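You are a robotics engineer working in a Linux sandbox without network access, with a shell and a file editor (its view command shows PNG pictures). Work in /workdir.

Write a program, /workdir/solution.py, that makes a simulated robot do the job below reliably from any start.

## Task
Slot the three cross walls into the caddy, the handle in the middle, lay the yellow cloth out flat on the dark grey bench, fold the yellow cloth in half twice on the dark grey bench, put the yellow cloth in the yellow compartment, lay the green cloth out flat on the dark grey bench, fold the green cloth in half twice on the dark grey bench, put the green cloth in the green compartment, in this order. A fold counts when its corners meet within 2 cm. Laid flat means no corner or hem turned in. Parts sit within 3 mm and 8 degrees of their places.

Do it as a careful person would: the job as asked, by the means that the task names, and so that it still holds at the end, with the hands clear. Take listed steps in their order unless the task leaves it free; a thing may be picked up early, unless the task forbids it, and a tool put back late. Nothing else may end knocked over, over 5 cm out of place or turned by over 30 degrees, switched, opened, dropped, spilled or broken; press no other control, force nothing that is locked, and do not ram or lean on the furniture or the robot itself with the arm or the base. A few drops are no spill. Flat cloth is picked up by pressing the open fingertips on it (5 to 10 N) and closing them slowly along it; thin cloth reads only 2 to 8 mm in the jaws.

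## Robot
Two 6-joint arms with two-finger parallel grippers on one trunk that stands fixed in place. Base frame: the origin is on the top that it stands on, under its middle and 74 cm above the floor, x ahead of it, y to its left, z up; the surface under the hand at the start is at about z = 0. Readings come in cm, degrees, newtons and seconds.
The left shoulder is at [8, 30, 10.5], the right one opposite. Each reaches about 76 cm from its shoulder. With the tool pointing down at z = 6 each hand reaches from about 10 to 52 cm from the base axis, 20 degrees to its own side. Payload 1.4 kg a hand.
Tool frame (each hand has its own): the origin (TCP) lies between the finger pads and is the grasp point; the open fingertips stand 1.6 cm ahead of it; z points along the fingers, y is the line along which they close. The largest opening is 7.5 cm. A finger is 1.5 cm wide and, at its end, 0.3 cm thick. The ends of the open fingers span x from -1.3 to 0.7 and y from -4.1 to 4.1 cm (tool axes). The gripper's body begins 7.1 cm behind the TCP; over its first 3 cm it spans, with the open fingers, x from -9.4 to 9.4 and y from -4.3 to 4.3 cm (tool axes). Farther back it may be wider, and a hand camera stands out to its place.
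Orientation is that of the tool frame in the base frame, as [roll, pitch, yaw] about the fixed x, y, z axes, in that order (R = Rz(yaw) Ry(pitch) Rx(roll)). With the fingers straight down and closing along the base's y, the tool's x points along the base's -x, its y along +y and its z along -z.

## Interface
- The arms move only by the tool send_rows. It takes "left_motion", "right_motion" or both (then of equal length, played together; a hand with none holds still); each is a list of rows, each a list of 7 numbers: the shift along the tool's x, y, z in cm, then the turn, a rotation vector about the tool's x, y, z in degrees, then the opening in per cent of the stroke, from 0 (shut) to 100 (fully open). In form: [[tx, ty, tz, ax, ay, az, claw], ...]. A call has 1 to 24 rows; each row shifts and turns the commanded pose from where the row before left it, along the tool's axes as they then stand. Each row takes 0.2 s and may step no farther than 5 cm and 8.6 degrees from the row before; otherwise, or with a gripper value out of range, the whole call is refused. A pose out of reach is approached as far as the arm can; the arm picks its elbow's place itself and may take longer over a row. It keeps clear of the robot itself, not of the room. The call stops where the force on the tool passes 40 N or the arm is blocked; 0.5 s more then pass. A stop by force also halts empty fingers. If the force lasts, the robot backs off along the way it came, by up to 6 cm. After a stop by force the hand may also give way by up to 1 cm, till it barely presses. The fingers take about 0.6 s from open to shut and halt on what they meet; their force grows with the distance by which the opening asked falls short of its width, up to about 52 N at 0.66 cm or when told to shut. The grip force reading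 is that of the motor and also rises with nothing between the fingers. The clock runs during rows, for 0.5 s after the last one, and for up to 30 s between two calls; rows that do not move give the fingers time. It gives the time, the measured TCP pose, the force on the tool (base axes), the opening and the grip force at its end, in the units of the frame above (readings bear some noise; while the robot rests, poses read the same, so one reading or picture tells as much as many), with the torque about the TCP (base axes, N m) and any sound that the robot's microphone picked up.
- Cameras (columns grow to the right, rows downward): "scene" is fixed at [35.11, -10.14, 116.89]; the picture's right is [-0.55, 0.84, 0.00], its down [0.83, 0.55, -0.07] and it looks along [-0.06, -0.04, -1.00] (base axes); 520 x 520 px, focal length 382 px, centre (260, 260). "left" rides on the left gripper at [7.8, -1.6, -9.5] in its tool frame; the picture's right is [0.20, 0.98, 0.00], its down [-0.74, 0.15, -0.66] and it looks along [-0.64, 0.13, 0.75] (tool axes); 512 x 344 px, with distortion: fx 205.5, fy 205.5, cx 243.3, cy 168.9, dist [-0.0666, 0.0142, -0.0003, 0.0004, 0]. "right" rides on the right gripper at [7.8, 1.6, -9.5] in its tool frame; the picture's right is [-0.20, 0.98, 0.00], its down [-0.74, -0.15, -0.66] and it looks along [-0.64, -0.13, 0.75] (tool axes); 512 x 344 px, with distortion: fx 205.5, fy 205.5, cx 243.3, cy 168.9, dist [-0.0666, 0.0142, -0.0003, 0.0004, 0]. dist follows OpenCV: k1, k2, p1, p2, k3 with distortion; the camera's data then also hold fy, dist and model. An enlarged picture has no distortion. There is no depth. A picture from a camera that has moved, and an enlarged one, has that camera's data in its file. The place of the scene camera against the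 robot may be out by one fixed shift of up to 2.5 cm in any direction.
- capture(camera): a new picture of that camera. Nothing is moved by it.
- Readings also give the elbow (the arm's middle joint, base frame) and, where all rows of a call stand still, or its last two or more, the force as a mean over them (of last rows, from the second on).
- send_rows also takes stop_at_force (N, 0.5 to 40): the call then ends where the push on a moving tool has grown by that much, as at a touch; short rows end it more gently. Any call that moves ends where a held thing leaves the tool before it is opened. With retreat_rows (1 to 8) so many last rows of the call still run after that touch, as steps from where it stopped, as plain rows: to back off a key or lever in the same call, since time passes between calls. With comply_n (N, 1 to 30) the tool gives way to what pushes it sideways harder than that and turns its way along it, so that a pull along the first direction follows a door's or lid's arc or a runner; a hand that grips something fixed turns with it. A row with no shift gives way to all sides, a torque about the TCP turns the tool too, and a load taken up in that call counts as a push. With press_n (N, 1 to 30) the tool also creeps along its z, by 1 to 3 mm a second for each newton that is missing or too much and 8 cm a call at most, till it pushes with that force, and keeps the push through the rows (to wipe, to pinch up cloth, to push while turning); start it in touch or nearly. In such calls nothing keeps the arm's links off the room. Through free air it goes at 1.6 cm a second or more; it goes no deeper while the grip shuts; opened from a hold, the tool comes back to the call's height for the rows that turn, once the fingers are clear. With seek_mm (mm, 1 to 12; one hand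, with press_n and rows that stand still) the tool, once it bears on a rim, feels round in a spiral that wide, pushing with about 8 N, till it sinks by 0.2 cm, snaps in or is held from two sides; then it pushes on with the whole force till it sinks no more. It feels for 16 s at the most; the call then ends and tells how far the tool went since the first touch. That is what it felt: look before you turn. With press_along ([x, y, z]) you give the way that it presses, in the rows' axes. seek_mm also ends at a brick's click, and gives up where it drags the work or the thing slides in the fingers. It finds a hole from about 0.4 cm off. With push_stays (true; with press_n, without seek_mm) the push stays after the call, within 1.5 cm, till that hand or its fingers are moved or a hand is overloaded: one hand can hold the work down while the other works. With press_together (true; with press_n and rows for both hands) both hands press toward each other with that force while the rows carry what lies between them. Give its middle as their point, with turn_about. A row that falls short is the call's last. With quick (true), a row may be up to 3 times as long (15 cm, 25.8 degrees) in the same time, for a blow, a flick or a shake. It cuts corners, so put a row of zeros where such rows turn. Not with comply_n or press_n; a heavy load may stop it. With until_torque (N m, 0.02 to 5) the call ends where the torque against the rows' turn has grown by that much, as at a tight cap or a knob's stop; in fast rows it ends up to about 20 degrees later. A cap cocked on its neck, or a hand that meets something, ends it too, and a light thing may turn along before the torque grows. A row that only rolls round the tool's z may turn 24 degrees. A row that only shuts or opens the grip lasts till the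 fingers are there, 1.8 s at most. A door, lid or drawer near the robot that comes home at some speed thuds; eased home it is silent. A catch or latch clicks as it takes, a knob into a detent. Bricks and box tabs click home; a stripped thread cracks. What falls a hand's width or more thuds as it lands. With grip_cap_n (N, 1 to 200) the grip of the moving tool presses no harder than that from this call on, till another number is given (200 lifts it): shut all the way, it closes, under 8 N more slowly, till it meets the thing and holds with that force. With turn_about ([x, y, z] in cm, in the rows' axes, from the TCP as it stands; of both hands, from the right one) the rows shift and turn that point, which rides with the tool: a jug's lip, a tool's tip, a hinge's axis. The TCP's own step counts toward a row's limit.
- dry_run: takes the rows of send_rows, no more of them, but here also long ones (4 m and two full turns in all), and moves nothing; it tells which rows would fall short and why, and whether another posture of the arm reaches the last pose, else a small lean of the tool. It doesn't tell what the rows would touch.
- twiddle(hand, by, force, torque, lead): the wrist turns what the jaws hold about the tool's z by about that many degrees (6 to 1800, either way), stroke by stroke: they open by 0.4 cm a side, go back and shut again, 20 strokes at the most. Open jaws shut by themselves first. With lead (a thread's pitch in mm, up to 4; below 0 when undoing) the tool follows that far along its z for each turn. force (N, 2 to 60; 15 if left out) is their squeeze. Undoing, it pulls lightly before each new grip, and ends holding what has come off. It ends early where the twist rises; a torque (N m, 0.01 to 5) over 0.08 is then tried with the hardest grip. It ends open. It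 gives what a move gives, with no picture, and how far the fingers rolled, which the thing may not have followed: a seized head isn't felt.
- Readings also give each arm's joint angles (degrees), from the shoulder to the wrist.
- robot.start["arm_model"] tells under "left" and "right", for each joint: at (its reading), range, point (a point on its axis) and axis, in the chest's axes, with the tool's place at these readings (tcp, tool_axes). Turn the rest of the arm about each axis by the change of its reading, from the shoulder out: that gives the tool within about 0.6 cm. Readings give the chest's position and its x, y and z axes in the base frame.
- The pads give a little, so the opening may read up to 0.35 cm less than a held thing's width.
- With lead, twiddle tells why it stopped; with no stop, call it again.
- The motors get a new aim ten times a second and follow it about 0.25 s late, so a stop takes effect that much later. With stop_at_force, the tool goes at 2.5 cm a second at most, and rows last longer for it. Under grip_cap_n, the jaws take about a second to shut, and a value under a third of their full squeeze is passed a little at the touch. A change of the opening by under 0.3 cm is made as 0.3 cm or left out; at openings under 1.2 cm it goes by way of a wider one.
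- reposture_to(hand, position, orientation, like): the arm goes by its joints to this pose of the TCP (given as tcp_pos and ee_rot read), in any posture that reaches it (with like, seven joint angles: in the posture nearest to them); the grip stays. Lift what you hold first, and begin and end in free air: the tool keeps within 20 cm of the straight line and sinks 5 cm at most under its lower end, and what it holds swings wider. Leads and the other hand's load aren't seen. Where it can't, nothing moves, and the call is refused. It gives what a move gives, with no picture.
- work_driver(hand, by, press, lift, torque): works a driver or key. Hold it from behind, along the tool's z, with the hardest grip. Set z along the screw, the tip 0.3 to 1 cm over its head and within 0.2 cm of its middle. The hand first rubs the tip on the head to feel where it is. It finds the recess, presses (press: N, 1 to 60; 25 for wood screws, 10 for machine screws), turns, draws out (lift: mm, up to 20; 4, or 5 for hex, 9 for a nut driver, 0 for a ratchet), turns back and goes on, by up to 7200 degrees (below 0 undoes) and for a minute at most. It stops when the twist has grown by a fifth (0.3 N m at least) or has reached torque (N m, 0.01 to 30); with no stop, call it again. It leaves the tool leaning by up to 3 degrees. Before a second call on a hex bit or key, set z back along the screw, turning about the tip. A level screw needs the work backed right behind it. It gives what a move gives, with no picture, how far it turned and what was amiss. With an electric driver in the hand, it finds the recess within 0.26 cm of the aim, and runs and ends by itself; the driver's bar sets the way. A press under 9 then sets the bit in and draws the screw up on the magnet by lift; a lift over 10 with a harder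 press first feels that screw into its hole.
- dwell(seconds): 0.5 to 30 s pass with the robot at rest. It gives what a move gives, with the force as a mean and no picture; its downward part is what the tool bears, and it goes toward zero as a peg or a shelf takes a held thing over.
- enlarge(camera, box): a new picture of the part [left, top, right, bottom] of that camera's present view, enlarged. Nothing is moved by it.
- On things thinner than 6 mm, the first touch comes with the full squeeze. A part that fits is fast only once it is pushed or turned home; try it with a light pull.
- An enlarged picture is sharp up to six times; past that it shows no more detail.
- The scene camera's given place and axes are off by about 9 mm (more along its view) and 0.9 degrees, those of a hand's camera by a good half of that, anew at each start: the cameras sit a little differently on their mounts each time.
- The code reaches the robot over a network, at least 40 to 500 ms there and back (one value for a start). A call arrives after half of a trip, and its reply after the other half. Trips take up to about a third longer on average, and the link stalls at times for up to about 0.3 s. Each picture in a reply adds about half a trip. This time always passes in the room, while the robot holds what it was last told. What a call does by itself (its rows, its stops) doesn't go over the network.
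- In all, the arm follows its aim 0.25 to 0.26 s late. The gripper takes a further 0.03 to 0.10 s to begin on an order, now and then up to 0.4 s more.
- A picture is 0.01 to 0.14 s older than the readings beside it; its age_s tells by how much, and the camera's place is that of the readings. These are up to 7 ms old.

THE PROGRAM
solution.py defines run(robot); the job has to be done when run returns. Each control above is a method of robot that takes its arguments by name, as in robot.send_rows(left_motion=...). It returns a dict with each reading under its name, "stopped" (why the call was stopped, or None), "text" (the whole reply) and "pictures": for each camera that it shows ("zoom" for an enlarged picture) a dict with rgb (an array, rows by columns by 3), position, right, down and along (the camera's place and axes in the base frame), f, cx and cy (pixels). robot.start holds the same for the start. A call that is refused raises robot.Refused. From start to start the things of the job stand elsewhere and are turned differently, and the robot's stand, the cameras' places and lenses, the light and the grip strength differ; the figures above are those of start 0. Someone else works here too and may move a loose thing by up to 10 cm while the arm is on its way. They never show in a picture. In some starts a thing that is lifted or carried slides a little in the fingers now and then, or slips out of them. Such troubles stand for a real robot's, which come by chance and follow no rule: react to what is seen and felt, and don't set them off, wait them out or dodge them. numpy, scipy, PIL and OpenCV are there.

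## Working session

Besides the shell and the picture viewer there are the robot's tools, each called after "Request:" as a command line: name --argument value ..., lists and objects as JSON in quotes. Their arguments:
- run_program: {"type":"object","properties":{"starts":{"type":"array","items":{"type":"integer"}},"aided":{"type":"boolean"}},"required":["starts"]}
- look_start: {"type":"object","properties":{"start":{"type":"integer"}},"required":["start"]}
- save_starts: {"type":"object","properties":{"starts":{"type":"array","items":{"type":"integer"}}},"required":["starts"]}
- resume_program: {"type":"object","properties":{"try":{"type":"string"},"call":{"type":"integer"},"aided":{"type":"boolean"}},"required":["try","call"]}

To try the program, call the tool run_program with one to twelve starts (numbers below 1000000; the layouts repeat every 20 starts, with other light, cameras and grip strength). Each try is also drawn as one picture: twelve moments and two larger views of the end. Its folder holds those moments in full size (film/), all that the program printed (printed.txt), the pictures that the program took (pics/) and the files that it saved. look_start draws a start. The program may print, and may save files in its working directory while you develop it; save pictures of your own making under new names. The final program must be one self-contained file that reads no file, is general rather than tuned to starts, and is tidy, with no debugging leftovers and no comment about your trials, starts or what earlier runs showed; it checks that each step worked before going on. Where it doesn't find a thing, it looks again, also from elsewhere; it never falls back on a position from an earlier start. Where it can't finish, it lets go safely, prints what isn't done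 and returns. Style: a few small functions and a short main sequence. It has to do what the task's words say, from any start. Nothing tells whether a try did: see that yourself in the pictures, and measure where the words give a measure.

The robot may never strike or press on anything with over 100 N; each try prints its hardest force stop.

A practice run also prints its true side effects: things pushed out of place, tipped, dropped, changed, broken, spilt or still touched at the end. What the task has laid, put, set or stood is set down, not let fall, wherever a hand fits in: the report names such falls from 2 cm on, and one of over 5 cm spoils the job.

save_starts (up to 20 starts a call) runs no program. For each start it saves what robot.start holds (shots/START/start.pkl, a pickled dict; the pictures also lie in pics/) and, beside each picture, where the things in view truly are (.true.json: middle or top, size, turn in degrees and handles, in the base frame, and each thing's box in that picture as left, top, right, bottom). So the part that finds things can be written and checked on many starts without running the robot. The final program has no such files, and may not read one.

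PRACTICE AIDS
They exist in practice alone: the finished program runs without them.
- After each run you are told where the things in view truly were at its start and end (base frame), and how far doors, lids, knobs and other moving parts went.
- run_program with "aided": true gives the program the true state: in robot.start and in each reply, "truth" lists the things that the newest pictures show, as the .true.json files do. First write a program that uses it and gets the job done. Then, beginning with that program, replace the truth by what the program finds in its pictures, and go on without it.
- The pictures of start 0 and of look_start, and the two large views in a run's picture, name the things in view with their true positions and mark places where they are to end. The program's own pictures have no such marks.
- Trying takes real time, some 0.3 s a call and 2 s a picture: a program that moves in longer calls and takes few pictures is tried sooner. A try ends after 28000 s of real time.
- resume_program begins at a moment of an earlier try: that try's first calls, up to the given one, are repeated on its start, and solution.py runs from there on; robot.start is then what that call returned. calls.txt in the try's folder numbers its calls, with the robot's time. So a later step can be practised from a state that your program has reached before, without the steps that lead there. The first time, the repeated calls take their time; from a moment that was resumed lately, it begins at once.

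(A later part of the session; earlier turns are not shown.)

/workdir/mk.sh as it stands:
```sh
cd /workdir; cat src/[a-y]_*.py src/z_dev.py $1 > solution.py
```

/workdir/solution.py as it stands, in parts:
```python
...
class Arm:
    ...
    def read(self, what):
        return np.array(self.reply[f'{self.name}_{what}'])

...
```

```bash
cd /workdir && cat src/f_cell.py src/g_walls.py src/z_dev.py
```

```text
class Cell:
    """The robot and what it knows of the things on the bench."""

    def __init__(self, robot):
        self.robot = robot
        self.arms = self.left, self.right = Arm(robot, 'left'), Arm(robot, 'right')
        self.scene = self.given = View(robot.start['pictures']['scene'])
        self.caddy = self.rest = self.watched = None  # watched: the caddy as the left camera sees it
        self.waiting, self.slotted = list(PLACES), []  # the walls in the rest and in the caddy

    def overhead(self, points=None):
        """A new picture from the scene camera, enlarged round the points."""
        view = capture(self.robot, 'scene') if points is None else enlarge(self.robot, 'scene', self.scene, points)
        return view.carried(self.given.pose, self.scene.pose)

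    def stand_aside(self, right=-65., left=-5., radius=25.):
        """Draw the hands in toward these bearings from their bases."""
        drive({arm: arm.route(*arm.reaching(at(arm.base + radius * heading(angle), 14), (5, 0, 0)), 13)
               for arm, angle in zip(self.arms, (left, right))})

    def slot(self, index, flip=0):
        """The wall for a slot (-1, 0 or 1) at its place."""
        wall = END_WALL if index else HANDLE_WALL
        return wall.placed(self.caddy.point(index * PITCH, 0, .5), self.caddy.axes @ turn((90 + flip) * UP))

    def screens(self):
        """What may hide a thing from a camera."""
        return [hand_of(arm) for arm in self.arms] + [self.slot(index) for index in self.slotted]

    def locate(self, view, body, others=(), shift=1., turn_by=2.5):
        """The thing on the bench where this picture shows it."""
        found, share = fit(view, body, on_bench(body, shift, turn_by, .25, .4), [*self.screens(), *others])
        note(f'   locate share {share:.2f} moved {found.origin - body.origin} {turn_of(found.axes @ body.axes.T)}')  # dev
        keep(view, [found], self.screens() + list(others))  # dev
        if share < SEEN:
            raise Lost('a part is not where it was')
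        return found

    def search(self, what, spot):
        """What `spot` finds in a scene picture, with the arms out of the way here or there."""
        for right, left in ((-65, -5), (-100, 30), (10, -5)):
            self.stand_aside(right, left)
            found = spot(self.overhead())
            if found is not None:
                return found
        raise Trouble(f'{what} was not found')

    def find_caddy(self):
        rough = self.search('the caddy', spot_caddy)
        self.caddy = upright(self.locate(self.overhead(rough.corners()), rough, turn_by=4))

    def find_rest(self):
        self.rest = self.search('the wall rest', lambda view: spot_rest(view, self.caddy, self.waiting))

    def persist(self, step, *what):
        """Do a step; if it fails, lift the hands, look anew where things are and try again."""
        for _ in range(2):
            try:
                return step(self, *what)
            except (Trouble, self.robot.Refused) as trouble:
                note('RETRY', step.__name__, repr(trouble))  # dev
                self.lift_hands()
                self.find_caddy()
                self.find_rest()
        return step(self, *what)

    def let_go(self):
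        """Set down what the hands still hold, open them and lift them."""
        for arm in self.arms:
            arm.anchor()
            if arm.opening == 0 and arm.width > HELD:
                with contextlib.suppress(Trouble):
                    arm.move((at(arm.aim[0], 1.5),), step=1, stop_at_force=10)
            with contextlib.suppress(Trouble):
                arm.move((None, None, max(arm.opening, 3)), grip=1)
        self.lift_hands()

    def lift_hands(self):
        for arm in self.arms:
            arm.anchor()
            arm.move((at(arm.aim[0], max(arm.aim[0][2], 12)),), step=1.5)


def survey(cell):
    """Measure, on the caddy, how far the arms and the cameras are off."""
    for attempt in range(3):
        rough = (attempt == 0 and spot_caddy(cell.scene)) or cell.search('the caddy', spot_caddy)
        rough, _ = fit(cell.overhead() if attempt else cell.scene, rough, on_bench(rough, 1.5, 3, 2, .6))
        seen, share = fit(cell.overhead(rough.corners()), rough, on_bench(rough, .4, 1, 1.5, .6))
        sightings = []
        for toward, lean in ((115, 15), (80, 40), (40, 10)):
            drive({arm: arm.route(*viewpoint(arm, seen.edges(6)[0], lambda way: -abs(wrap(bearing(way) + arm.side * toward)) / 60,
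                                             [lean]), 13) for arm in cell.arms})
            sightings += [Sighting(arm, capture(cell.robot, arm.name), upright(seen)) for arm in cell.arms]
        cell.caddy, misfits = solve_errors(cell.arms, sightings, upright(seen))
        note(f'survey share {share:.2f} {A(*[s.share for s in sightings])} misfits {A(*misfits)} caddy {cell.caddy.origin} {turn_of(cell.caddy.axes)[2]:.2f}')  # dev
        for arm in cell.arms:
            arm.aim = arm.pose
            note(f'   {arm.name} {arm.error}')  # dev
        if share > SEEN and sorted(misfits)[-2] < 4:
            cell.scene = cell.scene.carried(seen.pose, cell.caddy.pose)
            return
    raise Trouble('the cameras do not agree on the caddy')


# ---------------------------------------------------------------- the walls

HOVER, WALL_OPENING, WALL_WIDTHS = 4.6, 2.6, (.25, .7)
BACK = -15.  # the hand keeps in front of this x, clear of the room's wall


def holds_wall(arm):
    return arm.opening == 0 and WALL_WIDTHS[0] < arm.width < WALL_WIDTHS[1]


def plan_grasp(cell, wall, goal):
    """The cost, the hand's pose on the wall and the turns of wall and goal, for the best grasp that suits both; or None."""
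    arm, found = cell.right, []
    spots = [(0, 0, 3.7), (2, 0, 3.7)] if wall.high[:, 2].max() > 4 else [(0, 0, 1.8)]
    for spot, lean, *flips in itertools.product(spots, range(0, 46, 3), (0, 180), (0, 180)):
        grasp = np.array(spot), tool(0, lean)
        ends = [(body.origin, body.axes @ turn(flip * UP)) for body, flip in zip((wall, goal), flips)]
        poses = [carried(grasp, ORIGIN, end) for end in ends]
        margin = min(arm.margin(*raised(pose, height)) for pose in poses for height in (0, HOVER + 1))
        lenses = [arm.eye.carried(ORIGIN, pose).origin for pose in poses]
        room = min(min(dist(lens, arm.base) - 9.8, cell.caddy.gap(lens) - 3) for lens in lenses)
        if margin > 4 and room > 0:
            found.append((lean + 30 * spot[0] + 10 * max(2 - room, 0) + max(18 - margin, 0), grasp, *flips))
    return min(found, key=lambda plan: plan[0], default=None)


def grip(arm, holder, pose, look_at, opening, widths):
    """Close the fingers at `pose` on a part of `holder`, corrected by what `look_at` makes of the hand's picture."""
    arm.move(*arm.route(*raised(pose, HOVER), 12, opening))
    pose = carried(pose, holder.pose, look_at(look(arm)).pose)
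    arm.move(*arm.route(*raised(pose, 2.5), 0)[-2:], step=2)
    arm.move(pose, step=1.3)
    settle(arm, tries=1)
    log(arm, 'before grip')  # dev
    arm.move((None, None, 0), (None, None, 0), grip=1.5)
    log(arm, 'gripped')  # dev
    if not widths[0] < arm.width < widths[1]:
        arm.move((None, None, opening), ())
        raise Lost('the fingers missed')
    return pose


def watch_slot(cell, goal):
    """Bring the left camera to where it sees the slot from the side, and find the caddy in its picture."""
    arm, corners = cell.left, np.r_[goal.corners(), goal.corners() + 7 * UP]
    arm.move(*arm.route(*viewpoint(arm, corners, lambda way: 2 * min(abs(way @ goal.axes[:, 1]), .7), clear=13), 13, 0))
    cell.watched = cell.caddy
    for points, off in ((None, .6), (np.r_[corners + 5 * X, corners - 5 * X], .15)):
        view = look(arm, points)
        cell.watched, share = fit(view, cell.watched, freedoms(view.origin, off * np.eye(3), 2 * off * np.eye(3)), cell.screens())
        note(f'   watch share {share:.2f} {cell.watched.origin - cell.caddy.origin} {turn_of(cell.watched.axes @ cell.caddy.axes.T)}')  # dev
        keep(view, [cell.watched], cell.screens())  # dev


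def sight_wall(cell, wall, caddy, doubt=1.):
    """The wall, which is in or over the caddy, where the left camera shows it along its length and in height."""
    corners = np.r_[wall.corners() + doubt * UP, wall.corners() * [1, 1, 0]]
    view = look(cell.left, np.r_[corners + 4 * X, corners - 4 * X])
    others = [wall.carried(caddy.pose, cell.watched.pose), *cell.screens()]
    fits = [fit(view, cell.watched, on_bench(cell.watched, off, off), others) for off in (.04, .4)]
    cell.watched, caddy_share = fits[fits[1][1] > 1.15 * fits[0][1]]
    keep(view, [cell.watched], others)  # dev
    view = view.carried(cell.watched.pose, caddy.pose)
    along, across, up = wall.axes.T
    ways = freedoms(cell.right.pose[0], [.6 * doubt * along, .03 * across, .4 * doubt * up], [2.5 * doubt * across, .2 * up])
    found, share, pivot = wall, 0., (cell.right.pose[0], np.eye(3))
    for tilt in (0, -3, 3, -7, 7, -11, 11):
        if abs(tilt) < 4 or share < 1.5 * SEEN:
            tilted = wall.carried(pivot, (pivot[0], turn(tilt * doubt * across)))
            found, share = max((found, share), fit(view, tilted, ways, [caddy, *cell.screens()]), key=lambda each: each[1])
            note(f'    tilt {tilt} share {share:.2f}')  # dev
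    note(f'   shares {fits[0][1]:.2f} {fits[1][1]:.2f} {share:.2f} moved {(found.origin - wall.origin) @ wall.axes} {turn_of(wall.axes.T @ found.axes)}')  # dev
    keep(view, [found], [caddy] + cell.screens())  # dev
    if share < SEEN:
        raise Lost('the wall is not to be seen')
    return found


def in_plane(wall, goal):
    """The wall, put in the plane of its slot."""
    tip, axes = carried(wall.pose, goal.pose, ORIGIN)
    return wall.placed(*carried((tip * [1, 0, 1], turn(turn_of(axes) * Y)), ORIGIN, goal.pose))


def offset_of(wall, goal):
    """How far the wall's worse end is from its goal along its length, across it and in height."""
    return np.abs([(wall.point(end, 0, 0) - goal.point(end, 0, 0)) @ goal.axes for end in (-10, 10)]).max(0)


def level_wall(cell, wall, gripped):
    """Press a wall that has tilted in the fingers on a free part of the bench, till it sits level again."""
    def room(stand):
        return min(body.gap(stand.point(x, 0, 2)) for body in (cell.caddy, cell.rest) for x in range(-18, 13, 3))

    arm, level = cell.right, wall.placed(gripped.axes @ (wall.origin @ wall.axes), gripped.axes)
    stands = [level.placed(at(arm.base + 32 * heading(angle)), turn(angle * UP)) for angle in range(30, -31, -5)]
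    pose = carried(ORIGIN, level.pose, max(stands, key=lambda stand: min(room(stand), 6)).pose)
    note('  levelling', pose[0])  # dev
    arm.move(*arm.route(*raised(pose, 7), pose[0][2] + 11), step=2.5, spin=5)
    arm.move(pose, step=.7)
    bear([arm], PRESS)
    log(arm, 'levelled')  # dev
    bear([arm], 0)
    return level


def align_wall(cell, wall, goal):
    """Bring the held wall right over its slot; gives the wall in the hand's axes and the caddy as the hand sees it."""
    arm = cell.right
    for attempt in range(5):
        caddy, pose = cell.locate(look(arm), cell.caddy, [wall.carried(ORIGIN, arm.pose)]), arm.pose
        if attempt == 1:
            wall = sight_wall(cell, wall.carried(ORIGIN, pose), caddy).carried(pose, ORIGIN)
        held, over = wall.carried(ORIGIN, pose), goal.placed(*raised(goal.carried(cell.caddy.pose, caddy.pose).pose, HOVER))
        note(f'  align off {offset_of(held, over)} true {true_wall(cell, goal)}')  # dev
        if attempt and (offset_of(held, over) < (.25, .2, .6)).all():
            break
        arm.move(carried(pose, held.pose, over.pose), step=1.5, spin=3)
        settle(arm, within=.1, tries=2)
    return wall, caddy


def enter_slot(cell, wall, seat, caddy, drift, twist):
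    """Lower the held wall, swaying it across the slot's mouth; tells whether both its ends went in."""
    arm, across = cell.right, seat.axes[:, 1]
    tip, axes = carried(ORIGIN, wall.pose, seat.pose)
    arm.move((tip + 2 * UP - drift * across, axes), step=.5)
    log(arm, 'mouth')  # dev
    sways = (1.9, 1, 1), (1.8, -1, -1), (1.7, 1, -1), (1.6, -1, 1), (1.3, 0, 0), (.9, 0, 0)
    arm.move(*[(tip + height * UP + (.45 * sway - drift) * across, turn(twist * swing * UP) @ axes)
               for height, sway, swing in sways], step=.4)
    log(arm, 'half down')  # dev
    if arm.pose[0][2] > tip[2] + 2.1:
        return False
    seen = sight_wall(cell, in_plane(wall.carried(ORIGIN, arm.pose), seat), caddy)
    note(f'  half off {offset_of(seen, seat)} {(seen.origin - seat.origin) @ seat.axes} true {true_wall(cell, seat)}')  # dev
    return offset_of(seen, seat)[2] < 2.1


def sink_wall(cell, wall, goal, seat):
    """Let the wall sink in its slots; while one end stays up, shift it toward the other. Tells whether it is home."""
    arm = cell.right
    for _ in range(4):
        arm.move((None, None, WALL_OPENING), (), raised(carried(ORIGIN, wall.pose, seat.pose), .4), grip=1)
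        caddy = cell.locate(look(arm), cell.caddy, [seat])
        seat = goal.carried(cell.caddy.pose, caddy.pose)
        seen = sight_wall(cell, seat.placed(*raised(seat.pose, .4)), caddy, 1.2)
        back, front = (seen.point(end, 0, 0)[2] - seat.origin[2] for end in (-9, 9))
        note(f'  sunk {back:.2f} {front:.2f} {(seen.origin - seat.origin) @ seat.axes} true {true_wall(cell, seat)}')  # dev
        if max(back, front) < .5:
            return True
        arm.move(raised(carried(ORIGIN, wall.pose, seat.pose), .4))
        arm.move((None, None, 0), (), grip=1.5)
        arm.move((arm.aim[0] + .8 * np.sign(back - front) * seat.axes[:, 0],), (), step=.2)
    return False


def seat_wall(cell, gripped, index, flip):
    """Bring a wall (given in the hand's axes, as it was gripped) home in its slot."""
    arm, goal, wall, drift = cell.right, cell.slot(index, flip), gripped, 0.
    watch_slot(cell, goal)
    tip, axes = carried(ORIGIN, wall.pose, goal.pose)
    arm.move(*arm.route(tip + (HOVER + 3) * UP, axes, tip[2] + 10), step=2.5, spin=5)
    if not holds_wall(arm):
        arm.move((tip + HOVER * UP, None, WALL_OPENING))
        if sink_wall(cell, wall, goal, goal.carried(cell.caddy.pose, cell.locate(look(arm), cell.caddy, [goal]).pose)):
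            return
        arm.move((tip + (HOVER + 1) * UP,), step=1)
    for attempt in range(9):
        wall = sight_wall(cell, wall.carried(ORIGIN, arm.pose), cell.caddy, 2.5).carried(arm.pose, ORIGIN)
        if np.linalg.norm(turn_of(gripped.axes.T @ wall.axes)) > 6.5:
            wall = level_wall(cell, wall, gripped)
            tip, axes = carried(ORIGIN, wall.pose, goal.pose)
            arm.move(*arm.route(tip + (HOVER + 3) * UP, axes, tip[2] + 10), step=2.5, spin=5)
            continue
        wall, caddy = align_wall(cell, wall, goal)
        seat = goal.carried(cell.caddy.pose, caddy.pose)
        if enter_slot(cell, wall, seat, caddy, drift, min(2 * attempt, 2.5)) and sink_wall(cell, wall, goal, seat):
            return
        held = wall.carried(ORIGIN, arm.pose)
        seat = goal.carried(cell.caddy.pose, cell.locate(look(arm), cell.caddy, [held]).pose)
        drift = np.clip(drift + .6 * (held.origin - seat.origin) @ seat.axes[:, 1], -.6, .6)
        note(f'  stuck drift {drift:.2f} true {true_wall(cell, goal)}')  # dev
        tip, axes = carried(ORIGIN, wall.pose, seat.pose)
        arm.move((tip + 2 * UP, axes), (tip + (HOVER + 1) * UP,), step=1)
    raise Trouble('a wall does not go down in its slot')


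def choose_wall(cell, index):
    """The place in the rest of a wall for this slot, and the plan for it; an awkward rest is set straight first."""
    for attempt in range(2):
        plans = {place: plan for place in cell.waiting if bool(place) == bool(index)
                 if (plan := plan_grasp(cell, PLACES[place].placed(cell.rest.point(0, place, .5), cell.rest.axes), cell.slot(index)))}
        if plans:
            return min(plans.items(), key=lambda item: item[1][0])
        if attempt or not index:
            raise Trouble('no grasp suits both the rest and the slot')
        place = at([30, cell.caddy.origin[1] - 25])
        move_rest(cell, place, [angle for angle in range(0, 360, 20)
                                if plan_grasp(cell, END_WALL.placed(place + .5 * UP, turn(angle * UP)), cell.slot(index))])


def take_wall(cell, index):
    """Lift a wall for this slot out of the rest; gives it in the hand's axes, and the turn that it is to have in the slot."""
    arm = cell.right
    place, (_, grasp, turned, flip) = choose_wall(cell, index)
    note(f'== slot {index} place {place} grasp {grasp[0]} lean {np.degrees(np.arcsin(grasp[1][0, 2])):.0f}')  # dev
    start = cell.rest.point(0, place, .5), cell.rest.axes @ turn(turned * UP)
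    pose = grip(arm, cell.rest, carried(grasp, ORIGIN, start), lambda view: cell.locate(view, cell.rest, [cell.caddy]),
                WALL_OPENING, WALL_WIDTHS)
    arm.move(raised(pose, HOVER), step=1.5)
    cell.waiting.remove(place)
    cell.rest = rest_with(cell.waiting).placed(*cell.rest.pose)
    return PLACES[place].carried(grasp, ORIGIN), flip


def slot_wall(cell, index):
    """Take a wall from the rest and put it in this slot."""
    wall, flip = cell.persist(take_wall, index)
    cell.persist(seat_wall, wall, index, flip)
    cell.right.move(raised(cell.right.aim, 6), step=2)
    cell.slotted.append(index)
    note(f'  released {true_wall(cell, cell.slot(index))}')  # dev


def move_rest(cell, place, angles=range(0, 360, 15)):
    """Carry the rest, by one of its rails, to this place and one of these angles."""
    arm, rest, found = cell.right, cell.rest, []
    for rail, yaw, lean, goal in itertools.product((-4.8, 4.8), (-90, 90), (0, 10, 20), [turn(a * UP) for a in angles]):
        grasp = np.array([rail, 0, .75]), tool(yaw, lean)
        poses = [carried(grasp, ORIGIN, end) for end in (rest.pose, (place, goal))]
        margin = min(arm.margin(*pose) for pose in poses)
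        room = min(min(dist(pose[0], arm.base) - 6, dist(arm.eye.carried(ORIGIN, pose).origin, arm.base)) for pose in poses)
        rolls = [arm.attitude(*pose)[2] for pose in poses]
        back = min(tip[0] - abs(axes[0]) @ [9.4, 4.3, 0] for tip, axes in poses)
        found.append((min(margin, 6) + min(room, 14) + 3 * min(back - BACK, 0) - lean / 10 - np.ptp(rolls) / 90, len(found), *poses))
    _, _, start, end = max(found)
    note(f'== move rest {start[0]} {arm.attitude(*start)} -> {end[0]} {arm.attitude(*end)}')  # dev
    pose = grip(arm, rest, start, lambda view: cell.locate(view, rest, [cell.caddy]), 3.6, (1.2, 2))
    try:
        arm.move(*arm.route(*raised(end, 1), 2.6), step=2, spin=4)
        arm.move(raised(end, -.1), step=.8)
    finally:
        cell.rest = upright(rest.carried(start, arm.pose))
        arm.move((at(arm.aim[0], end[0][2] - .1),), (None, None, 3.6), (None, None, 3.6), (at(arm.aim[0], 6.7),), step=2, grip=1)
        cell.rest = upright(cell.locate(look(arm), cell.rest, [cell.caddy]))
import time, pickle, builtins, traceback
np.set_printoptions(precision=2, suppress=True, linewidth=200)
T0=time.time(); DEV={'n':0,'truth':{},'t':0,'calls':0}
def note(*a): builtins.print(*a,file=open('log.txt','a'))
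def A(*v): return np.array(v,float)
class Spy:
    def __init__(s,robot): s.r=robot; s.start=robot.start; s.Refused=robot.Refused; s.see(robot.start)
    def see(s,r):
        if r.get('truth') is not None and r.get('pictures'):
            DEV['truth']=r['truth']
            for t in r['truth']:
                if t['name'] in ('cloth caddy','wall rest'):
                    now=np.r_[t['centre'][:2],t['yaw']]; old=DEV.setdefault(t['name'],now)
                    if dist(now,old)>.45 or abs(wrap(now[2]-old[2]))>1.5: note('   SHIFT',t['name'],old,now,'call',DEV['calls']); DEV[t['name']]=now
        DEV['t']=r.get('t',DEV['t'])
    def __getattr__(s,k):
        def f(**kw):
            DEV['calls']+=1
            r=getattr(s.r,k)(**kw); s.see(r)
            if r.get('stopped'): note('   STOP',DEV['calls'],str(r['stopped'])[:150])
            if 'out of reach' in r.get('text',''): note('   TEXT',DEV['calls'],[l[:500] for l in r['text'].split('\n') if 'reach' in l])
            return r
        return f
def log(a,what=''):
    p,R=a.pose
    note(f"  {what} {a.name[0]} t={DEV['t']} c={DEV['calls']} real={time.time()-T0:.0f} tip={p} d={p-a.aim[0]} dR={turn_of(R@a.aim[1].T).round(1)} F={a.read('wrist_force')} w={a.width}")
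def things(name): return [t for t in DEV['truth'] if t['name']==name]
def true_wall(cell,goal):
    W=things('end wall')+things('handle wall'); C=things('cloth caddy')
    if not W or not C: return None
    w=min(W,key=lambda t:dist(t['centre'],goal.origin)); c=C[0]; R=turn(wrap(c['yaw']-90,180)*UP)
    d=(A(*w['centre'])-at(c['centre']))@R; d[0]=wrap(d[0],PITCH); d[2]-=.5+w['size'][2]/2
    return f"{d} yaw {wrap(w['yaw']-c['yaw'],180):.0f} tilt {w['tilt']} z {w['foot_top_z']} caddy {c['centre'][:2]} {c['yaw']}"
def keep_image(im,tag=''):
    DEV['n']+=1; cv2.imwrite(f"k{DEV['n']:03d}_{DEV['calls']}{tag}.jpg",np.ascontiguousarray(im[...,::-1]))
def keep(v,bodies,others=()):
    im=v.rgb.copy()
    for b in bodies:
        for u in outline(v,b,list(others),.4)[1]:
            x,y=u.round().astype(int); im[y,x]=(255,0,255)
    keep_image(im)
def safe(f,*a,**k):
    try: return f(*a,**k)
    except Trouble as e: note('   TROUBLE',e)
def true_cloth(cell,colour,patch=None):
    T=things(colour+' cloth'); C=things('cloth caddy') or [DEV.get('cad')]
    if not T: return 'unseen'
    c=DEV['cad']=C[0]; t=T[0]
    P=np.array([carried((A(*p),np.eye(3)),(at(c['centre']),turn(wrap(c['yaw']-90,180)*UP)),cell.caddy.pose)[0] for p in t['own_corners']])
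    D=sorted(np.linalg.norm(a-b) for a,b in itertools.combinations(P,2))
    s=f"TRUE open {t['lies_open']} top {t['top_z']} d {A(*D).round(1)} corners {' '.join(str(p.round(1)) for p in P)}"
    if patch is not None and D[0]>20: s+=f" err {A(*[min(dist(p,q) for p in P) for q in patch.corners]).round(1)}"
    return s
PAR={}
def keep_patch(v,patch,marks=None):
    DEV['view']=v; g=ground_grid(patch.origin-22,patch.origin+22,.11)[::-1,::-1]; im=v.sample(g)
    if marks is None and patch.size.max()<18: cv2.imwrite(f"p{DEV['n']+1:03d}.png",v.sample(patch.origin+ground_grid((-10,-10),(10,10),.07,.5)@patch.axes.T)[...,::-1])
    for c in patch.corners if marks is None else marks: cv2.circle(im,tuple(int(x) for x in ((g[0,0]-c)[1::-1]/.11)),3,(255,0,255),1)
    keep_image(im,'c' if marks is None else 'n')
class _P(pickle.Pickler):
    def persistent_id(s,o):
        if isinstance(o,type) and globals().get(o.__name__) is o: return o.__name__
        if isinstance(o,Spy): return 'ROBOT'
def _new(c): return c.__new__(c)
class _P2(_P):
    def reducer_override(s,o):
        if not isinstance(o,type) and globals().get(type(o).__name__) is type(o): return (object.__new__,(type(o),),o.__dict__)
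        return NotImplemented
def mark(cell,name,**extra):
    note(f"## {name} call {DEV['calls']+DEV.get('base',0)} t={DEV['t']}")
    with open(f'cp_{name}.pkl','wb') as f: _P2(f).dump((cell,extra,DEV['calls']+DEV.get('base',0),DEV.get('cad')))
def restore(robot,run,name):
    spy=Spy(robot)
    class U(pickle.Unpickler):
        def persistent_load(s,k): return spy if k=='ROBOT' else globals()[k]
    import glob
    cell,extra,DEV['base'],DEV['cad']=U(open(f'/workdir/runs/{run}/cp_{name}.pkl','rb')).load()
    for a in cell.arms: a.__dict__.setdefault('push',0.)
    DEV["cell"]=cell; return cell,extra
def true_corners(cell,colour):
    T=things(colour+' cloth'); C=things('cloth caddy') or [DEV.get('cad')]
    if not T: return None
    c=DEV['cad']=C[0]
    return np.array([carried((A(*p),np.eye(3)),(at(c['centre']),turn(wrap(c['yaw']-90,180)*UP)),cell.caddy.pose)[0] for p in T[0]['own_corners']])
def zoom(arm,tag):
    p=arm.pose[0]; keep_image(look(arm,np.array([p+A(x,y,z) for x in (-7,7) for y in (-4,4) for z in (-3,3)])).rgb,tag)
def tr(tag,arms=(),close=False):
    import json
    frame=DEV['F']
    cell=DEV['cell']; colour=DEV['colour']
    for a in arms:
        if close and len(arms)>1: zoom(a,tag[:2]+a.name[0])
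        else: keep_image(look(a).rgb,tag[:2]+a.name[0])
    if not things(colour+' cloth') or (not arms and tag in ('ironed',)): cell.overhead()
    P=true_corners(cell,colour)
    if P is None: return note('  ',tag,'unseen')
    T=turn(frame[1]*UP); P=(P-at(frame[0]))@T
    D=sorted(np.linalg.norm(a-b) for a,b in itertools.combinations(P,2))
    note(f"   {tag:8s} w {A(*[a.width for a in cell.arms])} d {A(*D).round(1)} P {' '.join(str(p.round(1)) for p in P)}")
    d=dict(tag=tag,stage=DEV.get('stage'),colour=colour,par=dict(PAR),n=DEV['n'],P=P,tips=[(a.pose[0]-at(frame[0]))@T for a in cell.arms],w=[a.width for a in cell.arms],top=things(colour+' cloth')[0]['top_z'])
    open('rec.jsonl','a').write(json.dumps(d,default=lambda o:np.round(o,2).tolist())+'\n')
def resume(robot,runs):
    import glob,re
    t=robot.start['t']; c=[]
    for r in runs:
        for f in glob.glob(f'/workdir/runs/{r}_start*/log.txt'):
            for m in re.finditer(r'^## (\S+) call (\d+) t=(\S+)',open(f).read(),re.M): c.append((abs(float(m[3])-t),f.split('/')[-2],m[1]))
    _,run,name=min(c); note('resumed',run,name,t,_)
    cell,extra=restore(robot,run,name); DEV['colour']='green' if 'green' in name else 'yellow'
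    return cell,extra,run,name
```

```bash
cd /workdir && bash mk.sh e34.py && python3 -c "import ast;ast.parse(open('solution.py').read())" && mkdir -p old/src12 && cp src/* old/src12/
```

```text
(no output)
```

Request:
run_program --starts '[60,61,62,63,64,65,66,67,68,69,72,73]' --aided true

```text
start 60: the program ran to its end; ended at 1151 s after 727 calls; force stops 0; side effects: yellow cloth on the floor; picture: runs/070_start60/film.png
truly, at the start (base frame, cm): end wall middle [27.3, -18.4, 2.3], turned 165.0 degrees; handle wall middle [28.1, -15.3, 3.6], turned 165.0 degrees; end wall middle [28.9, -12.2, 2.3], turned 165.0 degrees; yellow cloth middle [43.2, -65.6, 0.0], its own corners [[59.5, -76.8, -2.7], [54.6, -49.3, 0.1], [26.7, -54.8, 0.1], [32.8, -82.3, 0.3]], 100% lying open; yellow compartment top [40.4, 5.5, 0.5], turned 90.0 degrees; green cloth middle [15.8, -65.2, 0.1], its own corners [[25.3, -83.5, 0.1], [33.9, -56.8, 0.1], [7.1, -47.6, 0.1], [-1.6, -74.4, 0.1]], 100% lying open; green compartment top [21.6, 5.5, 0.5], turned 90.0 degrees; wall rest middle [28.1, -15.3, 0.8], turned 75.0 degrees; cloth caddy middle [31.0, 5.5, 2.0], turned 90.0 degrees
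truly, at the end (base frame, cm): end wall middle [49.8, 6.9, 2.3], turned -88.0 degrees; handle wall middle [31.0, 6.4, 3.6], turned -88.0 degrees; end wall middle [12.2, 5.8, 2.3], turned -88.0 degrees; dark grey bench top [18.5, -29.0, 0.0], turned 90.0 degrees; yellow compartment top [40.4, 6.6, 0.5], turned 92.0 degrees; green cloth middle [23.5, -19.2, 0.4], its own corners [[30.3, -26.4, 0.1], [30.2, -26.7, 0.8], [30.9, -23.0, 0.1], [27.6, -26.7, 0.1]], 28% lying open; green compartment top [21.6, 6.1, 0.5], turned 92.0 degrees; cloth caddy middle [31.0, 6.3, 2.0], turned 92.0 degrees; wipes carton middle [-8.0, 24.0, 5.5], turned 86.0 degrees; wall rest middle [28.9, -14.6, 1.1], turned 77.0 degrees

start 61: the program ran to its end; ended at 1505 s after 914 calls; force stops 0; side effects: none; picture: runs/070_start61/film.png
truly, at the start (base frame, cm): end wall middle [19.2, -18.5, 2.3], turned 155.0 degrees; handle wall middle [20.5, -15.6, 3.6], turned 155.0 degrees; end wall middle [21.9, -12.7, 2.3], turned 155.0 degrees; yellow cloth middle [38.9, -61.6, 0.0], its own corners [[54.2, -75.4, 0.1], [52.8, -47.3, 0.1], [24.5, -48.3, 0.1], [25.8, -76.4, 0.1]], 100% lying open; dark grey bench top [18.5, -29.0, 0.0], turned 90.0 degrees; yellow compartment top [40.4, 5.5, 0.5], turned 90.0 degrees; green cloth middle [13.1, -65.6, 0.1], its own corners [[29.8, -77.7, 0.1], [25.4, -49.9, 0.2], [-2.7, -53.9, 0.1], [1.7, -81.7, 0.1]], 100% lying open; green compartment top [21.6, 5.5, 0.5], turned 90.0 degrees; wall rest middle [20.5, -15.6, 0.8], turned 65.0 degrees; cloth caddy middle [31.0, 5.5, 2.0], turned 90.0 degrees
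truly, at the end (base frame, cm): end wall middle [49.7, 5.6, 2.3], turned -90.0 degrees; handle wall middle [30.9, 5.6, 3.6], turned -90.0 degrees; end wall middle [12.1, 5.5, 2.3], turned -90.0 degrees; yellow cloth middle [48.3, -57.8, 0.8], its own corners [[51.0, -73.2, 0.8], [48.8, -47.6, 0.4], [45.6, -44.2, 2.3], [46.8, -67.8, 0.8]], 37% lying open; dark grey bench top [18.5, -29.0, 0.0], turned 90.0 degrees; yellow compartment top [40.3, 5.5, 0.5], turned 90.0 degrees; green cloth middle [22.0, -17.7, 0.3], its own corners [[26.6, -27.1, 0.2], [22.4, -25.6, 1.6], [23.6, -23.8, 0.4], [25.7, -26.7, 0.1]], 27% lying open; green compartment top [21.5, 5.5, 0.5], turned 90.0 degrees; cloth caddy middle [30.9, 5.5, 2.0], turned 90.0 degrees; wall rest middle [21.2, -15.9, 1.7], turned 63.0 degrees; wipes carton middle [-8.0, 24.0, 5.5], turned 86.0 degrees

start 62: the program ran to its end; ended at 1167 s after 692 calls; force stops 0; side effects: yellow cloth on the floor; picture: runs/070_start62/film.png
truly, at the start (base frame, cm): end wall middle [29.9, -26.4, 2.3], turned 157.0 degrees; handle wall middle [31.1, -23.4, 3.6], turned 157.0 degrees; end wall middle [32.3, -20.5, 2.3], turned 157.0 degrees; yellow cloth middle [36.7, -59.3, 0.1], its own corners [[49.9, -75.1, 0.1], [52.5, -47.1, 0.1], [24.3, -44.0, 0.1], [21.7, -72.0, 0.3]], 100% lying open; dark grey bench top [13.5, -29.0, 0.0], turned 90.0 degrees; yellow compartment top [35.4, 5.5, 0.5], turned 90.0 degrees; green cloth middle [6.9, -61.0, 0.0], its own corners [[19.7, -77.2, 0.1], [23.0, -49.2, 0.1], [-5.1, -45.4, 0.1], [-8.4, -73.4, 0.1]], 100% lying open; green compartment top [16.6, 5.5, 0.5], turned 90.0 degrees; wall rest middle [31.1, -23.4, 0.8], turned 67.0 degrees;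 cloth caddy middle [26.0, 5.5, 2.0], turned 90.0 degrees
truly, at the end (base frame, cm): end wall middle [44.9, 6.0, 2.3], turned -90.0 degrees; handle wall middle [26.2, 5.7, 3.6], turned -90.0 degrees; end wall middle [7.3, 5.7, 2.3], turned -89.0 degrees; dark grey bench top [13.5, -29.0, 0.0], turned 90.0 degrees; yellow compartment top [35.5, 5.8, 0.5], turned 90.0 degrees; green cloth middle [19.0, -19.3, 0.6], its own corners [[25.2, -25.6, 0.0], [25.5, -26.8, 0.1], [25.5, -25.4, 0.1], [23.8, -25.7, 0.1]], 25% lying open; green compartment top [16.7, 5.7, 0.5], turned 90.0 degrees; cloth caddy middle [26.1, 5.8, 2.0], turned 90.0 degrees; wall rest middle [31.7, -23.5, 0.8], turned 66.0 degrees

start 63: the program ran to its end; ended at 1283 s after 767 calls; force stops 0; side effects: none; picture: runs/070_start63/film.png
truly, at the start (base frame, cm): end wall middle [26.5, -19.2, 2.3], turned 162.0 degrees; handle wall middle [27.4, -16.2, 3.6], turned 162.0 degrees; end wall middle [28.4, -13.1, 2.3], turned 162.0 degrees; yellow cloth middle [43.9, -64.1, 0.0], its own corners [[55.8, -81.0, 0.1], [58.3, -53.3, -3.7], [32.8, -47.8, 0.1], [27.9, -75.6, 0.1]], 100% lying open; yellow compartment top [40.4, 5.5, 0.5], turned 90.0 degrees; green cloth middle [14.5, -67.4, 0.0], its own corners [[28.9, -82.1, 0.1], [29.3, -54.0, 0.1], [0.9, -53.2, 0.1], [0.6, -81.3, 0.1]], 100% lying open; green compartment top [21.6, 5.5, 0.5], turned 90.0 degrees; wall rest middle [27.4, -16.2, 0.8], turned 72.0 degrees; cloth caddy middle [31.0, 5.5, 2.0], turned 90.0 degrees
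truly, at the end (base frame, cm): end wall middle [47.9, 5.9, 2.3], turned -92.0 degrees; handle wall middle [29.1, 6.7, 3.6], turned -92.0 degrees; end wall middle [10.3, 7.2, 2.3], turned -92.0 degrees; yellow cloth middle [51.5, -58.0, 0.8], its own corners [[56.1, -50.3, -6.8], [51.5, -58.6, 0.6], [51.2, -58.6, 0.6], [51.0, -55.1, 0.1]], 23% lying open; dark grey bench top [18.5, -29.0, 0.0], turned 90.0 degrees; yellow compartment top [38.5, 6.3, 0.5], turned 88.0 degrees; green cloth middle [19.4, 6.6, 1.2], its own corners [[26.6, -0.6, 0.6], [25.2, -0.2, 1.3], [26.9, 2.4, 1.1], [21.8, -2.3, 0.6]], 28% lying open; green compartment top [19.7, 6.9, 0.5], turned 88.0 degrees; cloth caddy middle [29.1, 6.6, 2.0], turned 88.0 degrees; wipes carton middle [-8.0, 24.0, 5.5], turned 86.0 degrees; wall rest middle [27.4, -15.3, 0.8], turned 71.0 degrees

start 64: the program ran to its end; ended at 1832 s after 934 calls; force stops 0; side effects: yellow cloth on the floor; picture: runs/070_start64/film.png
truly, at the start (base frame, cm): end wall middle [25.0, -26.5, 2.3], turned -143.0 degrees; handle wall middle [23.1, -24.0, 3.6], turned -143.0 degrees; end wall middle [21.2, -21.4, 2.3], turned -143.0 degrees; yellow cloth middle [36.0, -59.9, 0.1], its own corners [[51.4, -73.6, 0.1], [49.8, -45.5, 0.1], [21.4, -46.7, 0.1], [23.1, -74.8, 0.3]], 100% lying open; dark grey bench top [13.5, -29.0, 0.0], turned 90.0 degrees; yellow compartment top [35.4, 5.5, 0.5], turned 90.0 degrees; green cloth middle [8.8, -65.7, 0.1], its own corners [[23.9, -79.7, 0.1], [22.9, -51.7, 0.2], [-5.5, -52.2, 0.1], [-4.4, -80.3, 0.1]], 100% lying open; green compartment top [16.6, 5.5, 0.5], turned 90.0 degrees; wall rest middle [23.1, -24.0, 0.8], turned 127.0 degrees; cloth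 caddy middle [26.0, 5.5, 2.0], turned 90.0 degrees
truly, at the end (base frame, cm): end wall middle [44.8, 5.6, 2.3], turned -90.0 degrees; handle wall middle [26.0, 5.6, 3.6], turned -90.0 degrees; end wall middle [7.2, 5.6, 2.3], turned -90.0 degrees; dark grey bench top [13.5, -29.0, 0.0], turned 90.0 degrees; yellow compartment top [35.4, 5.5, 0.5], turned 90.0 degrees; green cloth middle [18.4, -19.5, 0.6], its own corners [[26.0, -24.8, 0.0], [26.2, -26.5, 0.1], [18.8, -21.9, 1.6], [23.6, -25.1, 0.1]], 26% lying open; green compartment top [16.6, 5.5, 0.5], turned 90.0 degrees; cloth caddy middle [26.0, 5.5, 2.0], turned 90.0 degrees; wall rest middle [25.3, -22.6, 1.0], turned 128.0 degrees; wipes carton middle [-13.0, 24.0, 5.5], turned 86.0 degrees

start 65: the program ran to its end; ended at 1133 s after 645 calls; force stops 0; side effects: yellow cloth on the floor; picture: runs/070_start65/film.png
truly, at the start (base frame, cm): end wall middle [32.7, -21.4, 2.3], turned -143.0 degrees; handle wall middle [30.7, -18.9, 3.6], turned -143.0 degrees; end wall middle [28.8, -16.3, 2.3], turned -143.0 degrees; yellow cloth middle [34.2, -58.8, 0.0], its own corners [[49.8, -72.3, 0.1], [47.8, -44.3, 0.1], [19.5, -45.8, 0.1], [21.5, -73.8, 0.1]], 100% lying open; dark grey bench top [13.5, -29.0, 0.0], turned 90.0 degrees; yellow compartment top [35.4, 5.5, 0.5], turned 90.0 degrees; green cloth middle [7.6, -63.2, 0.1], its own corners [[24.2, -75.3, 0.1], [19.9, -47.5, 0.2], [-8.2, -51.5, 0.1], [-3.8, -79.3, 0.1]], 100% lying open; green compartment top [16.6, 5.5, 0.5], turned 90.0 degrees; wall rest middle [30.7, -18.9, 0.8], turned 127.0 degrees; cloth caddy middle [26.0, 5.5, 2.0], turned 90.0 degrees
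truly, at the end (base frame, cm): end wall middle [43.7, 6.4, 2.3], turned -89.0 degrees; handle wall middle [24.9, 6.0, 3.6], turned -89.0 degrees; end wall middle [6.2, 5.8, 2.3], turned -89.0 degrees; dark grey bench top [13.5, -29.0, 0.0], turned 90.0 degrees; yellow compartment top [34.3, 6.2, 0.5], turned 91.0 degrees; green cloth middle [32.6, -16.5, 0.3], its own corners [[19.4, -24.6, 0.2], [45.8, -20.9, 1.4], [46.0, -21.6, 0.1], [19.5, -24.2, 0.1]], 50% lying open; green compartment top [15.5, 6.0, 0.5], turned 91.0 degrees; cloth caddy middle [24.9, 6.1, 2.0], turned 91.0 degrees; wall rest middle [31.2, -18.1, 0.9], turned 127.0 degrees

start 66: the program ran to its end; ended at 1463 s after 721 calls; force stops 0; side effects: yellow cloth on the floor; picture: runs/070_start66/film.png
truly, at the start (base frame, cm): end wall middle [26.0, -22.8, 2.3], turned 165.0 degrees; handle wall middle [26.8, -19.7, 3.6], turned 165.0 degrees; end wall middle [27.6, -16.6, 2.3], turned 165.0 degrees; yellow cloth middle [35.5, -66.4, 0.0], its own corners [[47.2, -83.4, 0.1], [52.4, -55.7, 0.1], [24.5, -50.1, 0.1], [19.4, -77.7, 0.1]], 100% lying open; yellow compartment top [35.4, 5.5, 0.5], turned 90.0 degrees; green cloth middle [9.3, -65.5, 0.1], its own corners [[21.0, -82.5, 0.1], [26.2, -54.8, 0.1], [-1.6, -49.2, 0.1], [-6.8, -76.8, 0.1]], 100% lying open; green compartment top [16.6, 5.5, 0.5], turned 90.0 degrees; wall rest middle [26.8, -19.7, 0.8], turned 75.0 degrees; cloth caddy middle [26.0, 5.5, 2.0], turned 90.0 degrees
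truly, at the end (base frame, cm): end wall middle [44.9, 5.3, 2.3], turned -90.0 degrees; handle wall middle [26.2, 5.6, 3.6], turned -90.0 degrees; end wall middle [7.4, 5.5, 2.3], turned -90.0 degrees; dark grey bench top [13.5, -29.0, 0.0], turned 90.0 degrees; yellow compartment top [35.5, 5.4, 0.5], turned 90.0 degrees; green cloth middle [21.6, -14.3, 0.6], its own corners [[29.2, -19.0, 0.0], [29.5, -20.3, 0.1], [29.0, -21.7, 0.1], [27.3, -16.3, 0.0]], 27% lying open; green compartment top [16.7, 5.5, 0.5], turned 90.0 degrees; cloth caddy middle [26.1, 5.5, 2.0], turned 90.0 degrees; wall rest middle [27.4, -19.8, 1.0], turned 75.0 degrees

start 67: the program ran to its end; ended at 1569 s after 921 calls; force stops 0; side effects: yellow cloth on the floor; picture: runs/070_start67/film.png
truly, at the start (base frame, cm): end wall middle [27.3, -17.7, 2.3], turned -145.0 degrees; handle wall middle [25.5, -15.1, 3.6], turned -145.0 degrees; end wall middle [23.7, -12.5, 2.3], turned -145.0 degrees; yellow cloth middle [35.9, -66.9, 0.1], its own corners [[48.9, -82.9, 0.1], [51.8, -54.9, 0.1], [23.7, -51.5, 0.1], [20.8, -79.5, 0.3]], 100% lying open; yellow compartment top [35.4, 5.5, 0.5], turned 90.0 degrees; green cloth middle [10.4, -60.7, 0.1], its own corners [[24.0, -76.2, 0.1], [25.9, -48.1, 0.1], [-2.4, -45.8, 0.1], [-4.2, -73.8, 0.1]], 100% lying open; green compartment top [16.6, 5.5, 0.5], turned 90.0 degrees; wall rest middle [25.5, -15.1, 0.8], turned 125.0 degrees; cloth caddy middle [26.0, 5.5, 2.0], turned 90.0 degrees
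truly, at the end (base frame, cm): end wall middle [43.0, 7.1, 2.3], turned -89.0 degrees; handle wall middle [24.3, 6.9, 3.6], turned -89.0 degrees; end wall middle [5.5, 6.5, 2.3], turned -89.0 degrees; dark grey bench top [13.5, -29.0, 0.0], turned 90.0 degrees; yellow compartment top [33.7, 7.0, 0.5], turned 91.0 degrees; green cloth middle [31.1, -15.9, 0.2], its own corners [[16.8, -21.8, 0.1], [44.0, -21.8, 1.4], [44.9, -21.7, 0.5], [17.9, -23.8, 0.1]], 54% lying open; green compartment top [14.9, 6.7, 0.5], turned 91.0 degrees; cloth caddy middle [24.3, 6.8, 2.0], turned 91.0 degrees; wall rest middle [25.9, -14.5, 0.9], turned 125.0 degrees

start 68: the program ran to its end; ended at 1475 s after 908 calls; force stops 0; side effects: yellow cloth on the floor; picture: runs/070_start68/film.png
truly, at the start (base frame, cm): end wall middle [22.8, -17.9, 2.3], turned -157.0 degrees; handle wall middle [21.5, -15.0, 3.6], turned -157.0 degrees; end wall middle [20.3, -12.0, 2.3], turned -157.0 degrees; yellow cloth middle [38.1, -58.9, 0.0], its own corners [[50.6, -75.3, 0.1], [53.5, -47.5, -2.2], [26.4, -43.1, 0.1], [22.6, -71.0, 0.1]], 100% lying open; dark grey bench top [13.5, -29.0, 0.0], turned 90.0 degrees; yellow compartment top [35.4, 5.5, 0.5], turned 90.0 degrees; green cloth middle [11.3, -68.4, 0.1], its own corners [[24.4, -84.3, 0.1], [27.2, -56.3, 0.1], [-1.0, -53.1, 0.1], [-3.7, -81.1, 0.1]], 100% lying open; green compartment top [16.6, 5.5, 0.5], turned 90.0 degrees; wall rest middle [21.5, -15.0, 0.8], turned 113.0 degrees; cloth caddy middle [26.0, 5.5, 2.0], turned 90.0 degrees
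truly, at the end (base frame, cm): end wall middle [7.6, 5.5, 2.3], turned -90.0 degrees; handle wall middle [26.4, 5.5, 3.6], turned -90.0 degrees; end wall middle [45.2, 5.5, 2.3], turned -90.0 degrees; dark grey bench top [13.5, -29.0, 0.0], turned 90.0 degrees; yellow compartment top [35.8, 5.5, 0.5], turned 90.0 degrees; green cloth middle [16.2, -16.2, 0.5], its own corners [[25.4, -20.7, 0.1], [25.1, -18.8, 0.1], [22.6, -21.1, 0.3], [19.1, -22.6, 0.1]], 25% lying open; green compartment top [17.0, 5.5, 0.5], turned 90.0 degrees; cloth caddy middle [26.4, 5.5, 2.0], turned 90.0 degrees; wall rest middle [22.5, -14.8, 1.1], turned 112.0 degrees

start 69: the program ran to its end; ended at 1917 s after 901 calls; force stops 0; side effects: yellow cloth on the floor; picture: runs/070_start69/film.png
truly, at the start (base frame, cm): end wall middle [23.6, -17.8, 2.3], turned -176.0 degrees; handle wall middle [23.4, -14.6, 3.6], turned -176.0 degrees; end wall middle [23.2, -11.4, 2.3], turned -176.0 degrees; yellow cloth middle [38.0, -60.6, 0.0], its own corners [[48.3, -78.5, 0.1], [53.4, -51.4, -3.7], [28.5, -43.4, 0.1], [21.0, -70.5, 0.1]], 100% lying open; dark grey bench top [13.5, -29.0, 0.0], turned 90.0 degrees; yellow compartment top [35.4, 5.5, 0.5], turned 90.0 degrees; green cloth middle [13.1, -61.0, 0.1], its own corners [[27.7, -75.6, 0.1], [27.8, -47.5, 0.2], [-0.6, -46.9, 0.1], [-0.7, -75.0, 0.1]], 100% lying open; green compartment top [16.6, 5.5, 0.5], turned 90.0 degrees; wall rest middle [23.4, -14.6, 0.8], turned 94.0 degrees; cloth caddy middle [26.0, 5.5, 2.0], turned 90.0 degrees
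truly, at the end (base frame, cm): end wall middle [44.8, 5.5, 2.3], turned -90.0 degrees; handle wall middle [26.0, 5.4, 3.6], turned -90.0 degrees; end wall middle [7.2, 5.4, 2.3], turned -90.0 degrees; dark grey bench top [13.5, -29.0, 0.0], turned 90.0 degrees; yellow compartment top [35.4, 5.5, 0.5], turned 90.0 degrees; green cloth middle [21.1, -18.9, 0.4], its own corners [[27.6, -27.2, 0.1], [26.1, -27.3, 1.1], [30.9, -11.5, 0.4], [27.4, -25.7, 0.1]], 34% lying open; green compartment top [16.6, 5.5, 0.5], turned 90.0 degrees; cloth caddy middle [26.0, 5.5, 2.0], turned 90.0 degrees; wall rest middle [24.0, -14.3, 1.0], turned 94.0 degrees

start 72: the program ran to its end; ended at 1634 s after 843 calls; force stops 0; side effects: none; picture: runs/070_start72/film.png
truly, at the start (base frame, cm): end wall middle [31.0, -28.2, 2.3], turned -157.0 degrees; handle wall middle [29.8, -25.2, 3.6], turned -157.0 degrees; end wall middle [28.6, -22.3, 2.3], turned -157.0 degrees; yellow cloth middle [34.8, -60.8, 0.1], its own corners [[50.5, -73.8, 0.1], [48.0, -45.9, 0.1], [19.7, -48.5, 0.1], [22.5, -75.9, 0.3]], 100% lying open; dark grey bench top [13.5, -29.0, 0.0], turned 90.0 degrees; yellow compartment top [35.4, 5.5, 0.5], turned 90.0 degrees; green cloth middle [12.9, -63.9, 1.2], its own corners [[7.0, -74.7, 0.2], [21.0, -71.8, 0.1], [21.6, -55.2, 0.1], [2.6, -53.2, 0.1]], 43% lying open; green compartment top [16.6, 5.5, 0.5], turned 90.0 degrees; wall rest middle [29.8, -25.2, 0.8], turned 113.0 degrees; cloth caddy middle [26.0, 5.5, 2.0], turned 90.0 degrees
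truly, at the end (base frame, cm): end wall middle [44.0, 6.2, 2.3], turned -89.0 degrees; handle wall middle [25.2, 6.2, 3.6], turned -89.0 degrees; end wall middle [6.4, 5.9, 2.3], turned -89.0 degrees; yellow cloth middle [49.7, -57.4, 0.6], its own corners [[51.8, -63.7, -0.1], [51.8, -50.7, -5.6], [53.2, -50.9, -6.5], [45.0, -61.3, 0.5]], 21% lying open; dark grey bench top [13.5, -29.0, 0.0], turned 90.0 degrees; yellow compartment top [34.6, 6.1, 0.5], turned 91.0 degrees; green cloth middle [18.9, -19.2, 0.5], its own corners [[26.0, -26.0, 0.1], [25.9, -26.0, 0.2], [25.0, -26.3, 0.2], [23.8, -24.3, 0.3]], 27% lying open; green compartment top [15.8, 6.0, 0.5], turned 91.0 degrees; cloth caddy middle [25.2, 6.1, 2.0], turned 91.0 degrees; wall rest middle [30.2, -25.2, 0.9], turned 114.0 degrees

start 73: the program ran to its end; ended at 1583 s after 1014 calls; force stops 2, the hardest at 43 N; side effects: none; picture: runs/070_start73/film.png
truly, at the start (base frame, cm): end wall middle [30.5, -18.9, 2.3], turned -151.0 degrees; handle wall middle [29.0, -16.1, 3.6], turned -151.0 degrees; end wall middle [27.4, -13.2, 2.3], turned -151.0 degrees; yellow cloth middle [39.6, -58.9, 0.1], its own corners [[54.4, -73.1, 0.1], [53.8, -45.0, 0.1], [25.4, -45.5, 0.1], [26.1, -72.8, 0.3]], 100% lying open; yellow compartment top [40.4, 5.5, 0.5], turned 90.0 degrees; green cloth middle [17.9, -63.9, 1.2], its own corners [[12.0, -74.7, 0.2], [26.0, -71.8, 0.1], [26.5, -55.1, 0.1], [7.6, -53.2, 0.1]], 43% lying open; green compartment top [21.6, 5.5, 0.5], turned 90.0 degrees; wall rest middle [29.0, -16.1, 0.8], turned 119.0 degrees; cloth caddy middle [31.0, 5.5, 2.0], turned 90.0 degrees
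truly, at the end (base frame, cm): end wall middle [48.6, 6.1, 2.3], turned -90.0 degrees; handle wall middle [29.8, 6.2, 3.6], turned -90.0 degrees; end wall middle [11.0, 6.4, 2.3], turned -90.0 degrees; yellow cloth middle [48.4, -49.7, 0.2], its own corners [[56.6, -40.7, -8.4], [53.8, -63.2, 0.1], [45.0, -61.4, 1.1], [44.0, -37.2, 1.4]], 57% lying open; dark grey bench top [18.5, -29.0, 0.0], turned 90.0 degrees; yellow compartment top [39.1, 6.2, 0.5], turned 90.0 degrees; green cloth middle [32.1, -22.4, 0.1], its own corners [[46.0, -36.7, 0.6], [19.3, -36.5, 0.1], [17.9, -9.7, 0.6], [43.6, -10.3, 0.1]], 99% lying open; wall rest middle [30.9, -24.8, 0.8], turned 94.0 degrees; cloth caddy middle [29.7, 6.2, 2.0], turned 90.0 degrees
```

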